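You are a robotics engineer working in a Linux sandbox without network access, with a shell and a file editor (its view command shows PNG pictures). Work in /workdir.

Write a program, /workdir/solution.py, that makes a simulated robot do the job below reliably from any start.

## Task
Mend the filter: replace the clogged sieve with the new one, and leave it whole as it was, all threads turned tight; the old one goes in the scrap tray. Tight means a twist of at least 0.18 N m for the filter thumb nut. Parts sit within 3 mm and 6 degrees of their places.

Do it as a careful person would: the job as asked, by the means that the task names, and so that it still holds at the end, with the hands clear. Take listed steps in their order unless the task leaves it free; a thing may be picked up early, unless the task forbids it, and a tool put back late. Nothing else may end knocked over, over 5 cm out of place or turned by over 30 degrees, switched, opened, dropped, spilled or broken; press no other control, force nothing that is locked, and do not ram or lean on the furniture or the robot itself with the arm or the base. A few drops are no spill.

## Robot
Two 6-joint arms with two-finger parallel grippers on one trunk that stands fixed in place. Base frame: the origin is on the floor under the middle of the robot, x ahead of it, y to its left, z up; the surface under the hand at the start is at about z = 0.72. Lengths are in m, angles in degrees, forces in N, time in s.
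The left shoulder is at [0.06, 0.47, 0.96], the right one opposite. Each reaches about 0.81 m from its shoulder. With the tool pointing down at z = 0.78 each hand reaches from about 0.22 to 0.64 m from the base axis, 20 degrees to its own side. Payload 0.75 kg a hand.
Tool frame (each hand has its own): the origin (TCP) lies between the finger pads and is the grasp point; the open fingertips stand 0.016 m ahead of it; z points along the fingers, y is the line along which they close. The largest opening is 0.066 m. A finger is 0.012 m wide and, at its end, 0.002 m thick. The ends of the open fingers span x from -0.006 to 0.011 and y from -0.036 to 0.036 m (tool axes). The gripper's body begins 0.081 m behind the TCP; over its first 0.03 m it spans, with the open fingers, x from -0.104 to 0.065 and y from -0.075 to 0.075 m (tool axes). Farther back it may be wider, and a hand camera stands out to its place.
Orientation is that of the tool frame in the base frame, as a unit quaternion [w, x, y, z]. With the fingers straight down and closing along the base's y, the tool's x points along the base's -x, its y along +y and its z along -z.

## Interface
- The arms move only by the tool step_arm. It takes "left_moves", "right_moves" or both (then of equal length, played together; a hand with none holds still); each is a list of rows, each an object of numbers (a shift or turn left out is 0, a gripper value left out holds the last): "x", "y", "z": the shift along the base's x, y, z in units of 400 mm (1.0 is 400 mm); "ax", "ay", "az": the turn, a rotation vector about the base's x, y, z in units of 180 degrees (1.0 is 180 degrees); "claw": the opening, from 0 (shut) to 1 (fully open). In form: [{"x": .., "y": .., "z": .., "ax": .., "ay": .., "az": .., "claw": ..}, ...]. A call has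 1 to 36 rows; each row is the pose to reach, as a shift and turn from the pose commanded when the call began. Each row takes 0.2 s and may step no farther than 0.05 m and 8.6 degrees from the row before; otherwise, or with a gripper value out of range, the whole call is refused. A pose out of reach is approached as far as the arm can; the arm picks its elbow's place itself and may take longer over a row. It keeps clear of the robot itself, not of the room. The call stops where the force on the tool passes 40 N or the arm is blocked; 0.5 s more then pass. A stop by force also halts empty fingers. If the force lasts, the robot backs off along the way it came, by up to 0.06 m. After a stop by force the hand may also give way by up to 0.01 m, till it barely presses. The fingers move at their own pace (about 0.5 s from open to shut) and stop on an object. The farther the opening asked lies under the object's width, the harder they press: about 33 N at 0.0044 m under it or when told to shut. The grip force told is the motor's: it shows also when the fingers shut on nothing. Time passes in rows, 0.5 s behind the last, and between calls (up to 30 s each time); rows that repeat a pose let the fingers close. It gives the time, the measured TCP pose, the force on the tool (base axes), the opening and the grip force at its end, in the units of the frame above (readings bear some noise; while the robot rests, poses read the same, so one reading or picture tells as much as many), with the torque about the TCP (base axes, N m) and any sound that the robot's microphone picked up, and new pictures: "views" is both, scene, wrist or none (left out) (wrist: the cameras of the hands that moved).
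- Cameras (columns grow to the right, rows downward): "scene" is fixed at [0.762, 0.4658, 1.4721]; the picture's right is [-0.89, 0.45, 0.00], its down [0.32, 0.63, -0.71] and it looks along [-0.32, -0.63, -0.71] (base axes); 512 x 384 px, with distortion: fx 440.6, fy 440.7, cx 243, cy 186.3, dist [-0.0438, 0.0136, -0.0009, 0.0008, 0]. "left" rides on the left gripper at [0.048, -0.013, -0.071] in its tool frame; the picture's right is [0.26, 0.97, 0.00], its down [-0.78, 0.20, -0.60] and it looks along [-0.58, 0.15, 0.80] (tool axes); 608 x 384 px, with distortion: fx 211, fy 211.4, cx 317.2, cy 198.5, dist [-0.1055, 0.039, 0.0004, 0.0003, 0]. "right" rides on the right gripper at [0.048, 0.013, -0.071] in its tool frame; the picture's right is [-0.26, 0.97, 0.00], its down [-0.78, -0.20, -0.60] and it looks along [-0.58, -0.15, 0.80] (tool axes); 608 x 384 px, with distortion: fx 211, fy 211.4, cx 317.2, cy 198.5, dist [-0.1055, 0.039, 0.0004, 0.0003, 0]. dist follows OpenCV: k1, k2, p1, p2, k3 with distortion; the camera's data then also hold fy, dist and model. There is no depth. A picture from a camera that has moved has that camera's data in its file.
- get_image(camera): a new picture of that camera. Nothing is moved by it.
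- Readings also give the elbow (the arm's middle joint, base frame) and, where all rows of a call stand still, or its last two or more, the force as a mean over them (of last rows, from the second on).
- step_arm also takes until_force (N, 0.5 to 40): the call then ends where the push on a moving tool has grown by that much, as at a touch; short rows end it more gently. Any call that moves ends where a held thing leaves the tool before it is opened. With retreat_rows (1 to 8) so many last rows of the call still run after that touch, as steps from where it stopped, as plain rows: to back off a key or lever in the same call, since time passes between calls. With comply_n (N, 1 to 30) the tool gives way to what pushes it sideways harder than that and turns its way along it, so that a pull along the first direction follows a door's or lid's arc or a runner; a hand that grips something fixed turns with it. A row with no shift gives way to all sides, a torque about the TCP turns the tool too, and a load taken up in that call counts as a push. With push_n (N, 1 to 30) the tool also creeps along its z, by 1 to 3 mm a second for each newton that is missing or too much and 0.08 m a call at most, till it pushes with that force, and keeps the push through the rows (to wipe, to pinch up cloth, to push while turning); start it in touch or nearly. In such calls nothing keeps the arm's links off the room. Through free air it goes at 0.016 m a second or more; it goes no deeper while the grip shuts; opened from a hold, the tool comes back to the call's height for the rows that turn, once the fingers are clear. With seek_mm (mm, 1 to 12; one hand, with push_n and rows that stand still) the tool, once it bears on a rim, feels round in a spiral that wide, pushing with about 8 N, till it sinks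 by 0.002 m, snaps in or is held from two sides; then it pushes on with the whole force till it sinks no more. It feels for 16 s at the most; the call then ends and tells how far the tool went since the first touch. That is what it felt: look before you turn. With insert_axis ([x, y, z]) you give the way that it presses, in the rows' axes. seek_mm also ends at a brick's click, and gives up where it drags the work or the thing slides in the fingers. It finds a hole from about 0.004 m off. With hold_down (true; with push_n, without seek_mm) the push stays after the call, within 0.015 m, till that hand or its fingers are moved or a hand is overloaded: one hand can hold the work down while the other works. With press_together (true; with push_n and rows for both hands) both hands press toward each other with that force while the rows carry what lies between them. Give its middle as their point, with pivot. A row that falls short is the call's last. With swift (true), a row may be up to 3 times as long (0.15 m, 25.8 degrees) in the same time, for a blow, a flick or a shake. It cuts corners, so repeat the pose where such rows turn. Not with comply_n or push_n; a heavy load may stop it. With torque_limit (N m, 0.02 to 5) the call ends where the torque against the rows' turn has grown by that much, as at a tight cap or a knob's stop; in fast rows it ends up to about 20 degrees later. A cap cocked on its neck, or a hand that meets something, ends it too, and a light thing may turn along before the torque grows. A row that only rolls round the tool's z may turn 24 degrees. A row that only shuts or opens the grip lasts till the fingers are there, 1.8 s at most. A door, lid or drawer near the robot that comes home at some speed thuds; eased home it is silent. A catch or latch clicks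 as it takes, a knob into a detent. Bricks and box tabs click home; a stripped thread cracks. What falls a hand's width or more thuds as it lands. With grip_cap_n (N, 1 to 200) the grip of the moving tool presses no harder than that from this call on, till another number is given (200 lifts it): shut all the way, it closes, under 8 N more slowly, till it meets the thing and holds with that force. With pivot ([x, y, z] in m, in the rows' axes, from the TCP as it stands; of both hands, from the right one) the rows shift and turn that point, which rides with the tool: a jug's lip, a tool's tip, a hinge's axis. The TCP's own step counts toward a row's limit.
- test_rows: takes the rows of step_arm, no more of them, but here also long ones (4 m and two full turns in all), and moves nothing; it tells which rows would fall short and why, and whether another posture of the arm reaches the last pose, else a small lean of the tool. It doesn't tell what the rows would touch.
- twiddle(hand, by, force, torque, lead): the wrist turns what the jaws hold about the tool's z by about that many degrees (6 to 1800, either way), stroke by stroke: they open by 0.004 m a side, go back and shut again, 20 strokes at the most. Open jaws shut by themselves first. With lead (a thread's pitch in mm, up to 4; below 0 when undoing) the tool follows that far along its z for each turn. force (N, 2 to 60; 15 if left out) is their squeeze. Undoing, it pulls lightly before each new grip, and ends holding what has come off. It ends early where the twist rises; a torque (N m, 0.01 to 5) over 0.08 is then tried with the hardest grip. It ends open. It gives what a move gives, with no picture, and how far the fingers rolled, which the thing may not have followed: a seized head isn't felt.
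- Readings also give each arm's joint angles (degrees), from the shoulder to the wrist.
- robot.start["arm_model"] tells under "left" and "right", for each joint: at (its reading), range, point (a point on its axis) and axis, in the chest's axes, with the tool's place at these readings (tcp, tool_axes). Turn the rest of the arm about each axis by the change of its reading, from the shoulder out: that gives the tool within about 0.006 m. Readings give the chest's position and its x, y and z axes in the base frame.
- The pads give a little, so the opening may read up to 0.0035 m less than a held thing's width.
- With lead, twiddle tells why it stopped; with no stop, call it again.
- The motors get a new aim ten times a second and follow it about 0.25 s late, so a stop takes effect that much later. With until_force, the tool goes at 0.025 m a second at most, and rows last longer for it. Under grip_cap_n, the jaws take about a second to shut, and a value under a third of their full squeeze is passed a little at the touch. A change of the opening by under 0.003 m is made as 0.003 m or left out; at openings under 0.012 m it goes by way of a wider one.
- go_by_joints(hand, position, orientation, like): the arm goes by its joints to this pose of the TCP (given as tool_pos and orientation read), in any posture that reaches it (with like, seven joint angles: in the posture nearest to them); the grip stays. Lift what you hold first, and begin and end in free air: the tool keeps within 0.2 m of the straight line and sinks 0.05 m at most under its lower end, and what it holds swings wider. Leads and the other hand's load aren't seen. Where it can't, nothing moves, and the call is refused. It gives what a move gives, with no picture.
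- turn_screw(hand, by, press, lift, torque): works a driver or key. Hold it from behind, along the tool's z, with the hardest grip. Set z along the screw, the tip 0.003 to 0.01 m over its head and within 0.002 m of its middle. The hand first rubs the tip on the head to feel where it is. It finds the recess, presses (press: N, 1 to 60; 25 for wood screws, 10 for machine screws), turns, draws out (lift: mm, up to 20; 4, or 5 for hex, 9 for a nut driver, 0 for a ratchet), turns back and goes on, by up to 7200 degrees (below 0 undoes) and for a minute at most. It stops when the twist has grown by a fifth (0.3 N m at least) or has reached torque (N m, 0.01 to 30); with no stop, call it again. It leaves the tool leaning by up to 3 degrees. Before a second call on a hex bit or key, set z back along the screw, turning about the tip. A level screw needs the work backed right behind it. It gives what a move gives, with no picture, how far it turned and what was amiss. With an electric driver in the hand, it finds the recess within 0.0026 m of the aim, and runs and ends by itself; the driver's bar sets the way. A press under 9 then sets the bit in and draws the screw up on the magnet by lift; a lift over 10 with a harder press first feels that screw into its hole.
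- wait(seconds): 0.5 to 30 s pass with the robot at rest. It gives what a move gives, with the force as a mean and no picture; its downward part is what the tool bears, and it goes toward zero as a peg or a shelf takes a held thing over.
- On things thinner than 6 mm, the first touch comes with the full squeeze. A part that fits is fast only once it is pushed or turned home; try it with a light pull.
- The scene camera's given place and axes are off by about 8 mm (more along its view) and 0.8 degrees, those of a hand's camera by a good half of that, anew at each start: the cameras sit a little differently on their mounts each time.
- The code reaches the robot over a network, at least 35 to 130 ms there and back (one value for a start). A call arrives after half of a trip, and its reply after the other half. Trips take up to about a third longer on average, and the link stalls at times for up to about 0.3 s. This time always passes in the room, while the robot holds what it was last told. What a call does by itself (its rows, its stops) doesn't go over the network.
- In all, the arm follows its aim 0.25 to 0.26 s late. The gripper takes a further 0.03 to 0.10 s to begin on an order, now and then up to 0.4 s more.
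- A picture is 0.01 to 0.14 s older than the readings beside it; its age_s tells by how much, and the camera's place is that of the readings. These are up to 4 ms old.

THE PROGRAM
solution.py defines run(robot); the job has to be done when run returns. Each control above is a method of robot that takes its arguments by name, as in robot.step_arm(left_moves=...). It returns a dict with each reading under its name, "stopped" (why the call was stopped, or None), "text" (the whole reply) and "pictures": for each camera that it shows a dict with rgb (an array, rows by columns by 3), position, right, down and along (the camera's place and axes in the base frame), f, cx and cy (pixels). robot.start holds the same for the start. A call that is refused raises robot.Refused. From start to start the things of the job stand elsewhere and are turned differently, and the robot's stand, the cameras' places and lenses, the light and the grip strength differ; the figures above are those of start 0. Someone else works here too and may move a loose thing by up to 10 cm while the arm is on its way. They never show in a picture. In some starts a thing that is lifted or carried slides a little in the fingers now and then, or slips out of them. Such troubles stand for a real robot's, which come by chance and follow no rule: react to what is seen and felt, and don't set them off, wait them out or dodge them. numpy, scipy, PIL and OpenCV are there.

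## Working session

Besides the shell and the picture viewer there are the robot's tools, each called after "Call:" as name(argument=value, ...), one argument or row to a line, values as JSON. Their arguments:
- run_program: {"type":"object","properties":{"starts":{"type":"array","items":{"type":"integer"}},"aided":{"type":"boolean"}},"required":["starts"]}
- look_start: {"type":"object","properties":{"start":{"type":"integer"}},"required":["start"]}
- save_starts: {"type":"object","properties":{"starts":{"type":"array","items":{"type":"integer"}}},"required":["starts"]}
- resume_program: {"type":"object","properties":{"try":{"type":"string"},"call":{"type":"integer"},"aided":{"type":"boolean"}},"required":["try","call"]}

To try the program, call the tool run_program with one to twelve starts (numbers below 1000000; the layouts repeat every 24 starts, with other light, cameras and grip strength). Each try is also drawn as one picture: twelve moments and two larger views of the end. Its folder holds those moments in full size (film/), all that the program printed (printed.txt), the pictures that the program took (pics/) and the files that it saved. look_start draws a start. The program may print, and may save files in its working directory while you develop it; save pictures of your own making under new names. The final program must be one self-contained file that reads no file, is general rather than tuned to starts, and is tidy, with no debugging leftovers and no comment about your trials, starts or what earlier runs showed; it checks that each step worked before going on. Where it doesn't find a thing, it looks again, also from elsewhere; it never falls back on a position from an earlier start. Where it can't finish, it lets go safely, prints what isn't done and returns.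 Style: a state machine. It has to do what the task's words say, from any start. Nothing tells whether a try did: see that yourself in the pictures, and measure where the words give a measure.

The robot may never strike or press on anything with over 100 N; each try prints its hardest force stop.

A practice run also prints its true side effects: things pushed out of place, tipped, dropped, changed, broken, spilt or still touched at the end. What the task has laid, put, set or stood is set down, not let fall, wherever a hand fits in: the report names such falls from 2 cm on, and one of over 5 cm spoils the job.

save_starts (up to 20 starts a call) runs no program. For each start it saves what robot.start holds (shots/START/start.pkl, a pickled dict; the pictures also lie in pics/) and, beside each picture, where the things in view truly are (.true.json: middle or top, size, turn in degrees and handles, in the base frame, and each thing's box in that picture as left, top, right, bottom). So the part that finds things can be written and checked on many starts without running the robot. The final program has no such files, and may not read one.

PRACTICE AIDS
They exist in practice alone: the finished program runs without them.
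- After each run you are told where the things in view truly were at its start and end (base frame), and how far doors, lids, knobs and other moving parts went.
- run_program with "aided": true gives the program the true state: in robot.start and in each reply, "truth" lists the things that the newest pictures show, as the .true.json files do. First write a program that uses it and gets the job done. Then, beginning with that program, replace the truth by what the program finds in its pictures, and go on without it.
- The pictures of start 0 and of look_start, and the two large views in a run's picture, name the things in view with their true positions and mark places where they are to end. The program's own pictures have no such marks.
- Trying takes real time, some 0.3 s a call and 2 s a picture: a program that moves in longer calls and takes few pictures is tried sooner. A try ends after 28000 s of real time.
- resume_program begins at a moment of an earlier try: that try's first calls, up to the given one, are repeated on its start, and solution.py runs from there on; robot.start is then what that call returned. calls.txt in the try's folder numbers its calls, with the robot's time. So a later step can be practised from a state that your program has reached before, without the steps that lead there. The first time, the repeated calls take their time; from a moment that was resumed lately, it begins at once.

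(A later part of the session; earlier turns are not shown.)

View /workdir/tmp/scenes0.png

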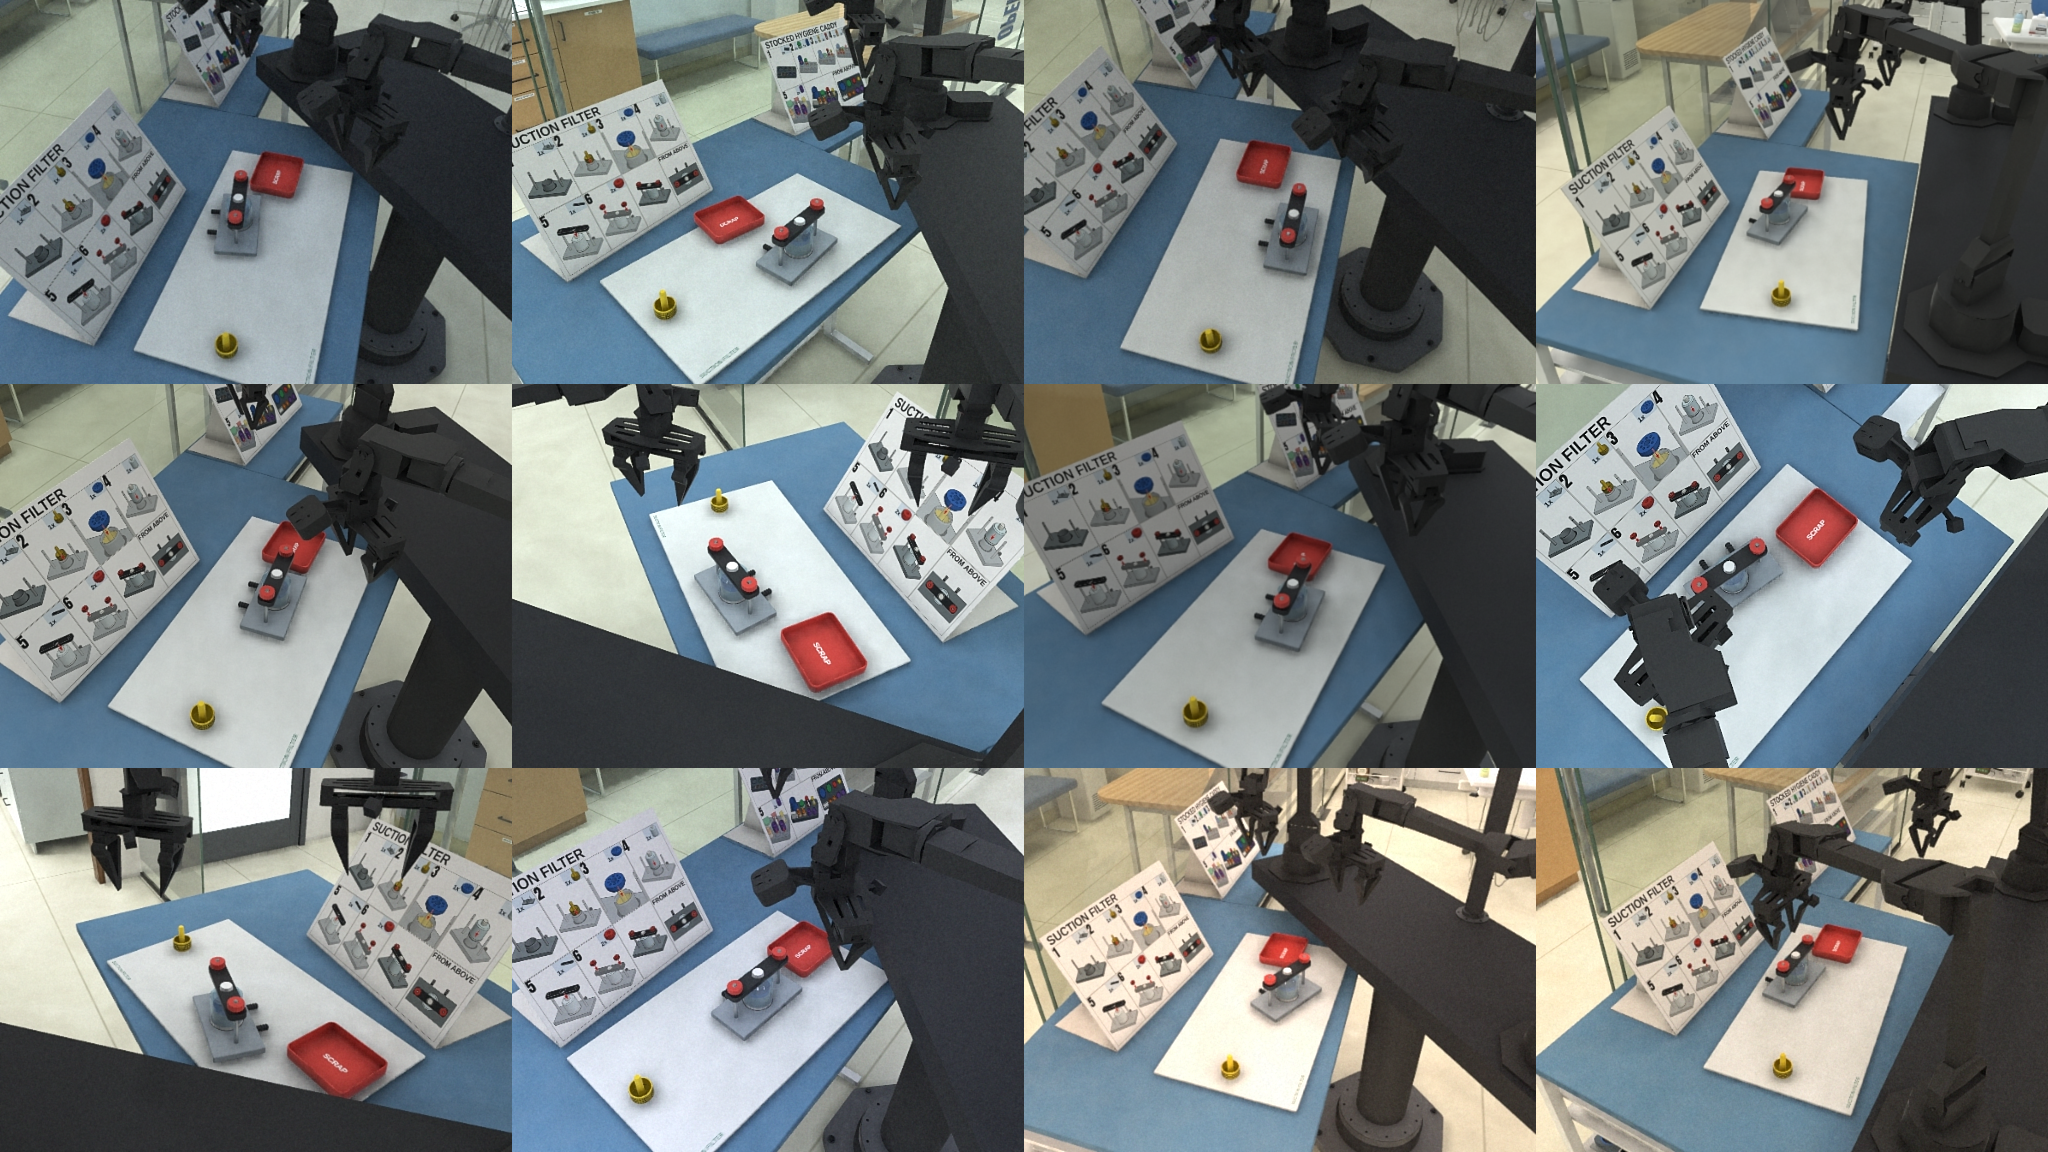

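View /workdir/tmp/scenes1.png

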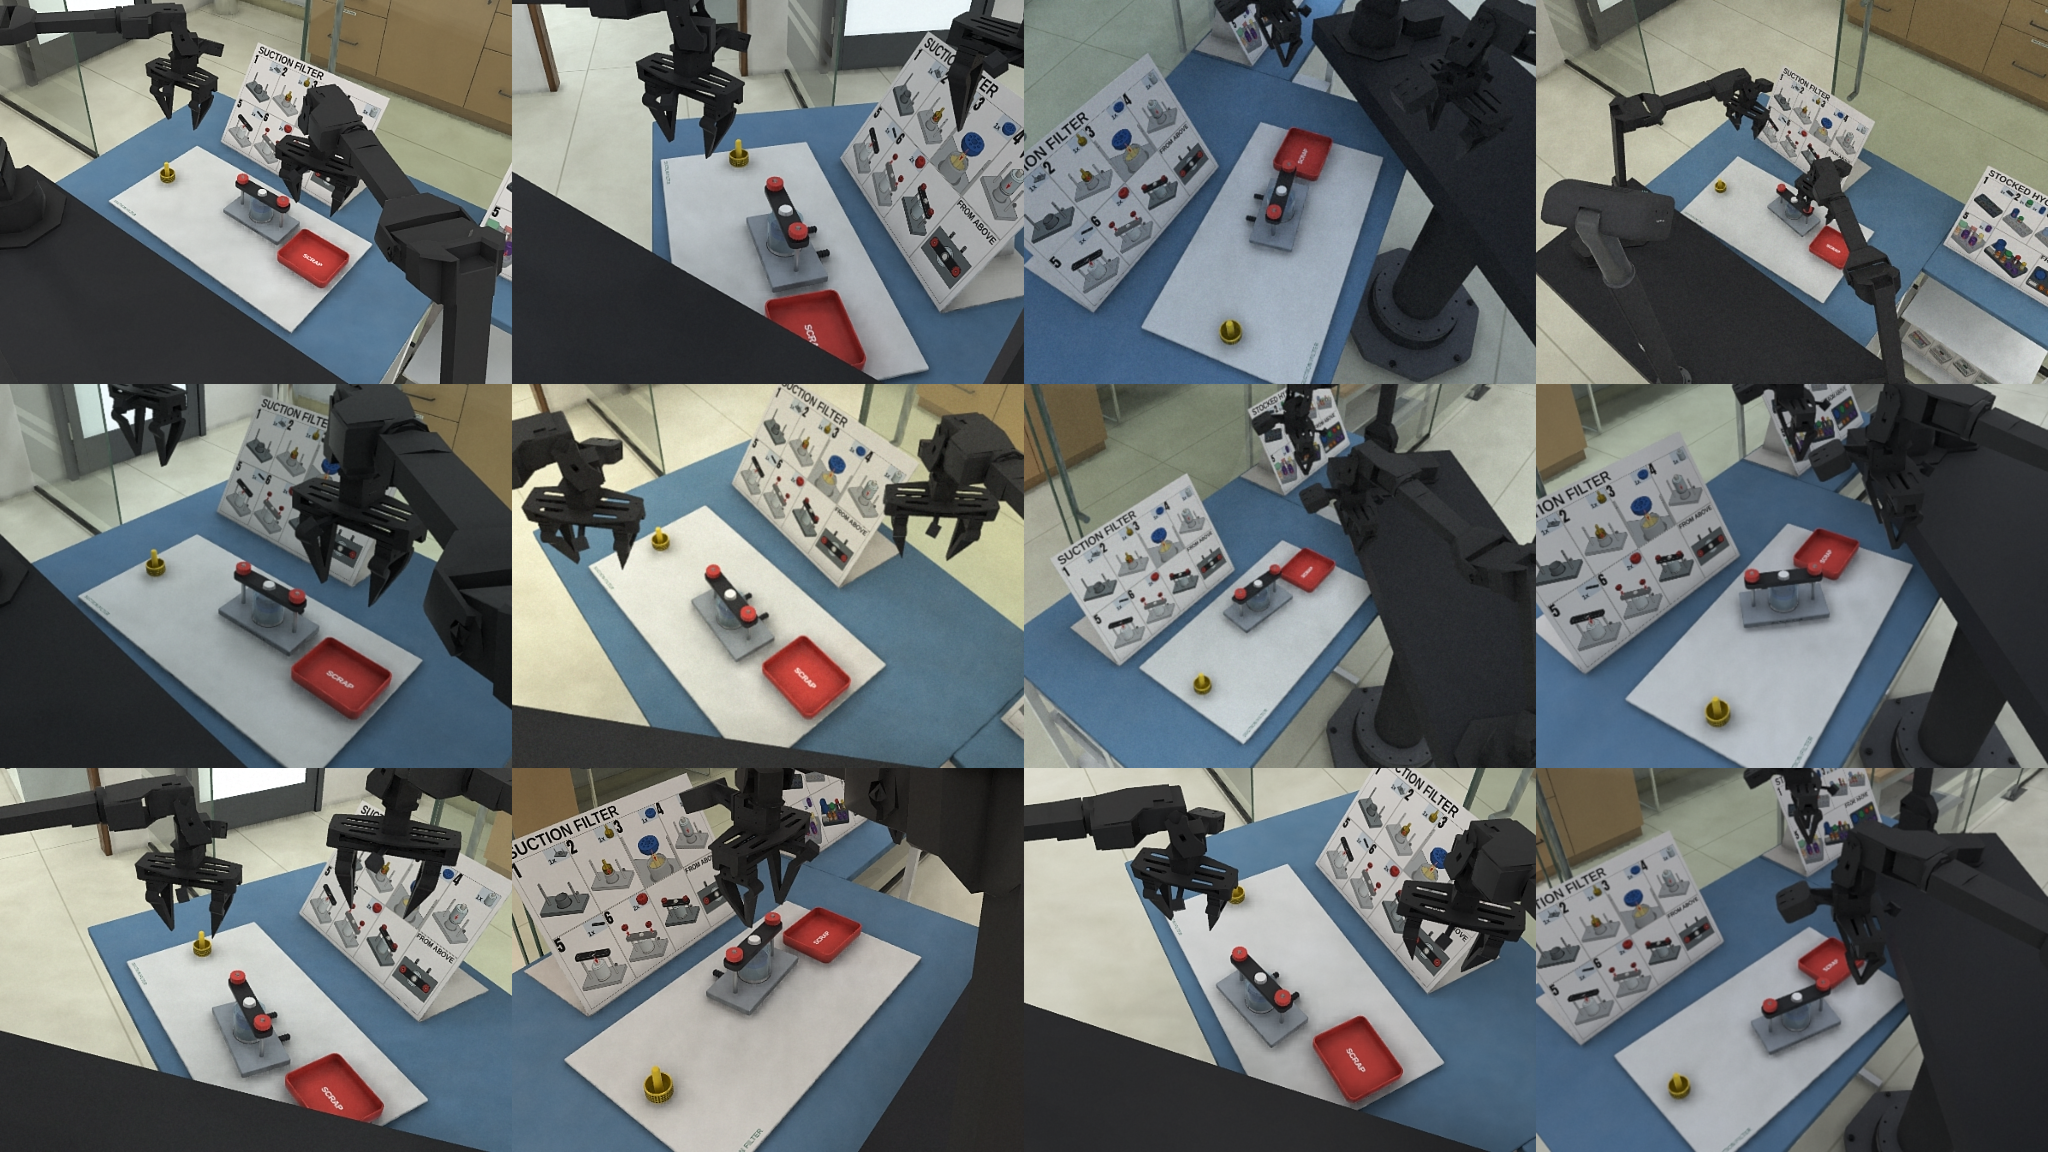

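```bash
cd /workdir; cat > solution.py <<'EOF'
import numpy as np, os, sys, pickle
from scipy.spatial.transform import Rotation as Rot

def q2R(q): return Rot.from_quat([q[1],q[2],q[3],q[0]]).as_matrix()
DOWN=np.diag([-1.,1,-1])
def Rz(d): return Rot.from_euler('z',d,degrees=True).as_matrix()
def Ry(d): return Rot.from_euler('y',d,degrees=True).as_matrix()
class Arm:
    def __init__(s,robot,h):
        s.r=robot;s.h=h;s.last=robot.start
        s.p=np.array(robot.start[h+'_tool_pos']);s.R=q2R(robot.start[h+'_orientation'])
    def go(s,p,R,claw=None,views=None,hold=2,**kw):
        d=np.array(p)-s.p; w=Rot.from_matrix(R@s.R.T).as_rotvec(degrees=True)
        n=int(max(1,np.ceil(np.linalg.norm(d)/0.03),np.ceil(np.linalg.norm(w)/7)))
        rows=[]
        for i in list(range(1,n+1))+[n]*hold:
            a=d*i/n/0.4;b=w*i/n/180
            row=dict(x=a[0],y=a[1],z=a[2],ax=b[0],ay=b[1],az=b[2])
            if claw is not None: row['claw']=claw
            rows.append({k:float(v) for k,v in row.items()})
        if views: kw['views']=views
        o=s.r.step_arm(**{s.h+'_moves':rows},**kw)
        s.p=np.array(p);s.R=R;s.last=o
        print('cmd',np.round(p,4),'err',np.round(np.array(o[s.h+'_tool_pos'])-p,4),np.round(Rot.from_matrix(q2R(o[s.h+'_orientation'])@R.T).as_rotvec(degrees=True),2),o['stopped'],o[s.h+'_contact_force'],o[s.h+'_joint angles'])
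        return o
def run(robot):
    print(os.getcwd(),os.listdir('.'),os.path.exists('/workdir/tmp'),sys.version)
    print([m for m in dir(robot) if not m.startswith('_')])
    print(robot.start['truth'])
    T={t['name']:t for t in robot.start['truth']}
    c=np.array(T['filter dome']['centre']);yaw=T['filter dome']['yaw']+90
    a=Arm(robot,'right')
    log=[]
    L=Arm(robot,'left')
    L.go([0.40,0.30,1.0],DOWN)
    o=a.go([c[0],c[1],0.95],Rz(yaw)@DOWN,views='wrist'); print(o['text']); print(o.keys()); log.append(o)
    log.append(a.go([c[0],c[1],0.90],Rz(yaw)@DOWN,views='wrist'))
    log.append(a.go([c[0],c[1],0.86],Rz(yaw)@DOWN,views='both'))
    f=Rz(yaw)@np.array([1,0,0.]);l=Rz(yaw)@np.array([0,1,0.])
    log.append(a.go(np.array([c[0],c[1],0.86])-0.06*f,Rz(yaw)@DOWN,views='wrist'))
    log.append(a.go(np.array([c[0],c[1],0.80])-0.08*f,Rz(yaw)@DOWN,views='wrist'))
    log.append(a.go(np.array([c[0],c[1],0.88])-0.08*f,Rz(yaw)@DOWN,views='wrist'))
    log.append(a.go(np.array([c[0],c[1],0.87])+0.06*l,Rz(yaw)@DOWN,views='wrist'))
    log.append(a.go(np.array([c[0],c[1],0.87])+0.06*l,Rz(yaw)@DOWN,claw=0.5,views='wrist'))
    log.append(a.go(np.array([c[0],c[1],0.87])+0.06*l,Rz(yaw)@DOWN,claw=0.0,views='wrist'))
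    log.append(a.go(np.array([c[0],c[1],0.93]),Rz(yaw)@DOWN,claw=1.0))
    # leaflet
    b=np.array(T['filter service board']['centre']);by=T['filter service board']['yaw']+90
    f=Rz(by)@np.array([1,0,0.]);l=Rz(by)@np.array([0,1,0.])
    for s in (-0.12,0,0.1):
        for z in (0.95,0.88):
            log.append(a.go(np.array([b[0],b[1],z])+0.17*f+s*l,Rz(by)@Ry(-25)@DOWN,views='wrist'))
    a.go([0.4,-0.3,1.0],DOWN)
    n=np.array(T['new sieve']['centre'])
    log.append(L.go([n[0],n[1],0.88],Rz(-30)@DOWN,views='wrist'))
    log.append(L.go([n[0],n[1],0.81],Rz(-30)@DOWN,views='wrist'))
    log.append(L.go([n[0]-0.03,n[1]+0.02,0.78],Rz(-30)@DOWN,views='wrist'))
    pickle.dump(log,open('log.pkl','wb'))
EOF
```

```text
(no output)
```

Call:
run_program(
  starts=[0],
  aided=true,
)

```text
start 0: the program ran to its end; ended at 37 s after 21 calls; force stops 0; side effects: none; picture: runs/003_start0/film.png
truly, at the start (base frame, m): filter housing middle [0.492, -0.121, 0.78], turned -122.0 degrees; new sieve middle [0.633, 0.131, 0.755], turned -134.0 degrees; baffle ring middle [0.483, -0.115, 0.775], turned -122.0 degrees; filter dome middle [0.483, -0.115, 0.782], turned -122.0 degrees; clamp bar middle [0.483, -0.115, 0.81], turned -122.0 degrees; filter thumb nut middle [0.515, -0.064, 0.823], turned -122.0 degrees; filter thumb nut middle [0.451, -0.166, 0.823], turned -122.0 degrees; scrap tray top [0.33, -0.209, 0.732], turned -134.0 degrees; filter service board middle [0.465, -0.041, 0.724], turned -134.0 degrees; scrap tray middle [0.33, -0.209, 0.74], turned -134.0 degrees; sliding glass door middle [0.542, -0.712, 1.112], slid to 1.15 (shut 0.0, open 1.15)
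truly, at the end (base frame, m): filter housing middle [0.492, -0.121, 0.78], turned -122.0 degrees; new sieve middle [0.633, 0.131, 0.755], turned -134.0 degrees; baffle ring middle [0.483, -0.115, 0.775], turned -122.0 degrees; filter dome middle [0.483, -0.115, 0.782], turned -122.0 degrees; clamp bar middle [0.483, -0.115, 0.81], turned -122.0 degrees; filter thumb nut middle [0.515, -0.064, 0.823], turned -122.0 degrees; filter thumb nut middle [0.451, -0.166, 0.823], turned -122.0 degrees; scrap tray top [0.33, -0.209, 0.732], turned -134.0 degrees; scrap tray middle [0.33, -0.209, 0.74], turned -134.0 degrees; filter service board middle [0.465, -0.041, 0.724], turned -134.0 degrees; caddy leaflet middle [0.243, -0.78, 0.853], turned -135.0 degrees; sliding glass door middle [0.542, -0.712, 1.112], slid to 1.15 (shut 0.0, open 1.15)
truly, parts that move: sliding glass door slides from 0 (shut) to 1150 (open) mm: 1150 at the start, 1150 to 1150 on the way, 1150 at the end
 ] None [2.0, 1.4, 3.0] [40.2, 46.0, 0.0, 56.5, -0.6, 77.6, 72.0]
cmd [ 0.4321 -0.0832  0.86  ] err [-0.0031 -0.0029 -0.0148] [-1.7   0.73  0.31] None [11.9, 12.8, -2.0] [46.4, 44.2, 0.0, 63.0, -0.6, 74.5, 78.2]
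cmd [ 0.4152 -0.0726  0.8   ] err [-0.0024 -0.0024  0.0007] [-0.66 -0.64  0.06] None [1.1, 2.0, 4.0] [48.6, 46.0, 0.0, 68.7, -1.0, 65.4, 80.9]
cmd [ 0.4152 -0.0726  0.88  ] err [-0.0053 -0.0062 -0.0167] [-2.39  0.8  -0.16] None [-0.1, 0.2, -5.5] [48.6, 41.7, 0.0, 64.0, -1.0, 76.6, 80.9]
cmd [ 0.5148 -0.0641  0.87  ] err [-0.0202 -0.0041 -0.0049] [-1.53  0.08 -0.05] None [-7.4, -5.9, 0.9] [43.1, 66.4, 0.0, 16.1, -1.0, 98.7, 75.0]
cmd [ 0.5148 -0.0641  0.87  ] err [-0.0194 -0.0032 -0.0028] [-1.23 -0.12 -0.16] None [-6.6, -6.6, 1.2] [43.1, 66.4, 0.0, 15.6, -1.0, 98.8, 75.0]
cmd [ 0.5148 -0.0641  0.87  ] err [-0.0192 -0.0031 -0.0029] [-1.23 -0.12 -0.16] None [-3.3, -3.6, 2.0] [43.1, 66.4, 0.0, 15.7, -1.0, 98.6, 75.0]
cmd [ 0.483 -0.115  0.93 ] err [-0.0169 -0.0018 -0.0131] [-1.62  0.58 -0.16] None [14.7, 13.5, 0.9] [41.3, 41.9, 0.0, 53.2, -0.8, 86.4, 73.4]
cmd [ 0.5039 -0.2454  0.95  ] err [-0.0147 -0.0019 -0.01  ] [-1.59  0.8   0.7 ] None [9.8, 9.0, -0.6] [37.6, 25.0, 0.0, 81.8, -26.7, 72.5, 88.5]
cmd [ 0.5039 -0.2454  0.88  ] err [-0.0159 -0.003   0.0039] [-0.72 -0.36  0.34] None [0.9, 0.9, 4.5] [37.7, 27.9, 0.0, 88.4, -28.9, 62.9, 94.4]
cmd [ 0.5873 -0.1591  0.95  ] err [-0.0139 -0.0074 -0.0048] [-1.11  0.26 -0.19] None [-6.8, -7.0, 0.5] [38.9, 61.0, 0.0, 15.2, -25.9, 100.3, 77.2]
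cmd [ 0.5873 -0.1591  0.88  ] err [-0.0178 -0.0059 -0.0115] [-1.66  0.65  0.18] None [13.3, 9.7, -0.6] [39.3, 56.6, 0.0, 38.5, -25.8, 83.8, 85.3]
cmd [ 0.6568 -0.0872  0.95  ] err [-0.0764 -0.0689 -0.0666] [-1.52  0.57 -0.04] None [-9.2, -8.7, -0.7] [39.3, 65.9, 0.0, 17.4, -25.6, 94.5, 80.4]
cmd [ 0.6568 -0.0872  0.88  ] err [-0.0775 -0.0692 -0.0657] [-1.39  0.42  0.26] None [10.3, 6.7, 0.4] [39.3, 64.7, 0.0, 33.0, -25.8, 81.2, 86.5]
cmd [ 0.4 -0.3  1. ] err [-0.0752 -0.0625 -0.0572] [-0.11 -0.23  0.  ] None [6.6, 3.5, 0.4] [22.2, -9.0, 0.0, 123.3, -0.1, 65.6, 22.2]
cmd [0.633 0.131 0.88 ] err [-0.0646  0.052   0.0338] [-0.85  0.82  8.8 ] None [-10.4, 7.5, 0.0] [29.1, 60.5, 0.0, 18.4, 1.1, 101.3, 8.0]
cmd [0.633 0.131 0.81 ] err [-0.0657  0.0513  0.0243] [-0.48  1.32  8.68] None [12.2, -5.8, -1.5] [29.2, 58.9, 0.0, 36.8, 1.1, 85.1, 7.7]
cmd [0.603 0.151 0.78 ] err [-0.0683  0.0496  0.0227] [-0.28  1.62  8.44] None [15.1, -8.8, -4.0] [29.2, 50.2, 0.0, 60.1, 1.2, 70.9, 7.2]
```

```bash
cd /workdir; ls runs/003_start0 runs/003_start0/pics; head -c 5000 runs/003_start0/printed.txt; cat runs/003_start0/calls.txt | head
```

```text
runs/003_start0:
calls.txt
film
film.png
log.pkl
pics
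printed.txt
solution.py

runs/003_start0/pics:
000_left.json
000_left.png
000_right.json
000_right.png
000_scene.json
000_scene.png
002_right.json
002_right.png
004_right.json
004_right.png
005_right.json
005_right.png
005_scene.json
005_scene.png
006_right.json
006_right.png
007_right.json
007_right.png
008_right.json
008_right.png
009_right.json
009_right.png
011_right.json
011_right.png
012_right.json
012_right.png
014_right.json
014_right.png
016_right.json
016_right.png
017_right.json
017_right.png
018_right.json
018_right.png
020_right.json
020_right.png
021_right.json
021_right.png
024_left.json
024_left.png
025_left.json
025_left.png
026_left.json
026_left.png
/workdir/runs/003_start0 ['.link', 'solution.py', 'printed.txt', 'pics'] True 3.13.15 (main, Aug  5 2026, 12:25:43) [GCC 15.3.0]
['Refused', 'start']
[{'name': 'filter housing', 'centre': [0.492, -0.121, 0.78], 'size': [0.17, 0.112, 0.105], 'yaw': -122.0, 'tilt': 0, 'foot_top_z': [0.728, 0.833]}, {'name': 'new sieve', 'centre': [0.633, 0.131, 0.755], 'size': [0.04, 0.04, 0.054], 'yaw': -134.0, 'tilt': 0, 'foot_top_z': [0.728, 0.782]}, {'name': 'baffle ring', 'centre': [0.483, -0.115, 0.775], 'size': [0.047, 0.047, 0.016], 'yaw': -122.0, 'tilt': 0, 'foot_top_z': [0.767, 0.783]}, {'name': 'filter dome', 'centre': [0.483, -0.115, 0.782], 'size': [0.057, 0.057, 0.076], 'yaw': -122.0, 'tilt': 0, 'foot_top_z': [0.744, 0.82]}, {'name': 'clamp bar', 'centre': [0.483, -0.115, 0.81], 'size': [0.15, 0.032, 0.012], 'yaw': -122.0, 'tilt': 0, 'foot_top_z': [0.804, 0.816]}, {'name': 'filter thumb nut', 'centre': [0.515, -0.064, 0.823], 'size': [0.028, 0.028, 0.015], 'yaw': -122.0, 'tilt': 0, 'foot_top_z': [0.816, 0.831]}, {'name': 'filter thumb nut', 'centre': [0.451, -0.166, 0.823], 'size': [0.028, 0.028, 0.015], 'yaw':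 -122.0, 'tilt': 0, 'foot_top_z': [0.816, 0.831]}, {'name': 'scrap tray', 'top': [0.33, -0.209, 0.732], 'size': [0.12, 0.1], 'yaw': -134.0}, {'name': 'filter service board', 'centre': [0.465, -0.041, 0.724], 'size': [0.58, 0.32, 0.008], 'yaw': -134.0, 'tilt': 0, 'foot_top_z': [0.72, 0.728]}, {'name': 'scrap tray', 'centre': [0.33, -0.209, 0.74], 'size': [0.13, 0.11, 0.025], 'yaw': -134.0, 'tilt': 0, 'foot_top_z': [0.728, 0.753]}, {'name': 'sliding glass door', 'centre': [0.542, -0.712, 1.112], 'handles': [[0.948, -0.383, 1.05]], 'moves': 'slides', 'axis': [-0.71, -0.71, 0.0], 'now': 1.15, 'shut_open': [0.0, 1.15]}]
cmd [0.4 0.3 1. ] err [-0.0025 -0.0013  0.0023] [-0.46  0.69  0.23] None [9.3, -5.3, 1.9] [26.5, 4.8, 0.0, 95.1, 0.8, 80.5, 26.5]
cmd [ 0.483 -0.115  0.95 ] err [-0.0039 -0.0043 -0.0034] [-1.02  0.17  0.06] None [-14.5, -13.4, -3.4] [40.2, 43.4, 0.0, 44.9, -0.6, 92.5, 72.0]
time_s: 5.4
left_tool_pos: [0.3972, 0.2989, 1.0022]
left_orientation: [-0.006, -0.002, 1.0, -0.004]
left_contact_force: [8.5, -5.4, 2.0]
left_mean force: [7.98, -4.71, 1.82]
left_moment: [0.08, 0.05, 0.07]
left_opening: 0.0659
left_grip_force: 0.0
left_joint angles: [26.5, 4.8, 0.0, 95.2, 0.8, 80.5, 26.5]
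left_elbow: [0.1359, 0.432, 1.2541]
right_tool_pos: [0.4791, -0.1193, 0.9466]
right_orientation: [0.001, 0.275, 0.961, -0.009]
right_contact_force: [-14.5, -13.4, -3.4]
right_mean force: [-13.07, -11.52, -3.88]
right_moment: [0.02, -0.13, 0.15]
right_opening: 0.0659
right_grip_force: 0.1
right_joint angles: [40.2, 43.4, 0.0, 44.9, -0.6, 92.5, 72.0]
right_elbow: [0.2509, -0.3089, 1.137]
right joints allow a turn about the tool's z of: [100.0, -240.0]
chest position: [-0.0001, -0.0, 0.96]
chest axes: [[1.0, 0.0, 0.0], [0.0, 1.0, 0.0], [0.0, 0.0, 1.0]]
dict_keys(['stopped', 'text', 'time_s', 'left_tool_pos', 'left_orientation', 'left_contact_force', 'left_mean force', 'left_moment', 'left_opening', 'left_grip_force', 'left_joint angles', 'left_elbow', 'right_tool_pos', 'right_orientation', 'right_contact_force', 'right_mean force', 'right_moment', 'right_opening', 'right_grip_force', 'right_joint angles', 'right_elbow', "right joints allow a turn about the tool's z of", 'chest position', 'chest axes', 'truth', 'pictures'])
cmd [ 0.483 -0.115  0.9  ] err [-0.0008 -0.0016  0.0019] [-0.49 -0.46  0.2 ] None [3.1, 2.3, 3.4] [40.2, 44.3, 0.0, 51.7, -0.6, 84.0, 72.0]
cmd [ 0.483 -0.115  0.86 ] err [-0.0013 -0.0019  0.0011] [-0.46 -0.35  0.2 ] None [2.0, 1.4, 3.0] [40.2, 46.0, 0.0, 56.5, -0.6, 77.6, 72.0]
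cmd [ 0.4321 -0.0832  0.86  ] err [-0.0031 -0.0029 -0.0148] [-1.7   0.73  0.31] None [11.9, 12.8, -2.0] [46.4, 44.2, 0.0, 63.0, -0.6, 74.5, 78.2]
cmd [ 0.4152 -0.0726  0.8   ] err [-0.0024 -0.0024  0.0007] [-0.66 -0.64  0.06] None [1.1, 2.0, 4.0] [48.6, 46.0, 0.0, 68.7, -1.0, 65.4, 80.9]
cmd [ 0.4152 -0.0726  0.88  ] err [-0.0053 -0.0062 -0.0167] [-2.39  0.8  -0.16] None [-0.1, 0.2, -5.5] [48.6, 41.7, 0.0, 64.0, -1.0, 76.6, 80.9]
cmd [ 0.5148 -0.0641  0.87  ] err [-0.0202 -0.0041 -0.0049] [-1.53  0.08 -0.05] None [-7.4, -5.9, 0.9] [43.1, 66.4, 0.0, 16.1, -1.0, 98.7, 75.0]
cmd [ 0.5148 -0.0641  0.87  ] err [-0.0194 -0.0032 -0.0028] [-1.23 -0.12 -0.16] None [-6.6, -6.6, 1.2] [43.1, 66.4, 0.0, 15.6, -1.0, 98.8, 75.0]
cmd [ 0.5148 -0.0641  0.87  ] err [-0.0192 -0.0031 -0.0029] [-1.23 -0.12 -0.16] None [-3.3, -3.6, 2.0] [43.1, 66.4, 0.0, 15.7, -1.0, 98.6, 75.0]
cmd [ 0.483 -0.115  0.93 ] err [-0.0169 -0.0018 -0.0131] [-1.62  0.58 -0.16] None [14.7, 13.5, 0.9] [41.3, 41.9, 0.0, 53.2, -0.8, 86.4, 73.4]
cmd [ 0.5039 -0.2454  0.95  ] err [-0.0147 -0.0019 -0.01  ] [-1.59  0.8   0.7 ] None [9.8, 9.0, -0.6] [37.6, 25.0, 0.0, 81.8, -26.7, 72.5, 88.5]
cmd [ 0.5039 -0.2454  0.88  ] err [-0.0159 -0.003   0.0039] [-0.72 -0.36  0.34] None [0.9, 0.9, 4.5] [37.7, 27.9, 0.0, 88.4, -28.9, 62.9, 94.4]
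cmd [ 0.5873 -0.1591  0.95  ] err [-0.0139 -0.0074 -0.001 2.8 s step_arm
2 5.4 s step_arm
3 6.8 s step_arm
4 8.2 s step_arm
5 9.6 s step_arm
6 11.2 s step_arm
7 12.7 s step_arm
8 14.2 s step_arm
9 15.6 s step_arm
10 17.0 s step_arm
```

```bash
cd /workdir; cat > mont.py <<'EOF'
import cv2,numpy as np,sys,os
def mont(files,out,cols=3,scale=1.0,crop=None):
    ims=[]
    for f in files:
        im=cv2.imread(f) if isinstance(f,str) else f
        if crop: im=im[crop[1]:crop[3],crop[0]:crop[2]]
        im=cv2.resize(im,None,fx=scale,fy=scale,interpolation=cv2.INTER_CUBIC if scale>1 else cv2.INTER_AREA)
        if isinstance(f,str): cv2.putText(im,os.path.basename(f)[:-4],(4,14),0,0.5,(0,255,0),1)
        ims.append(im)
    h=max(i.shape[0] for i in ims);w=max(i.shape[1] for i in ims)
    ims=[cv2.copyMakeBorder(i,0,h-i.shape[0],0,w-i.shape[1],0) for i in ims]
    while len(ims)%cols: ims.append(np.zeros_like(ims[0]))
    cv2.imwrite(out,np.vstack([np.hstack(ims[i:i+cols]) for i in range(0,len(ims),cols)]))
if __name__=='__main__':
    mont(sys.argv[4:],sys.argv[1],int(sys.argv[2]),float(sys.argv[3]))
EOF
cd runs/003_start0/pics; python3 /workdir/mont.py /workdir/tmp/a.png 3 1 002_right.png 004_right.png 005_right.png 006_right.png 007_right.png 008_right.png 009_right.png 011_right.png 012_right.png; python3 /workdir/mont.py /workdir/tmp/b.png 3 1 014_right.png 016_right.png 017_right.png 018_right.png 020_right.png 021_right.png 02[456]_left.png
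```

```text
(no output)
```

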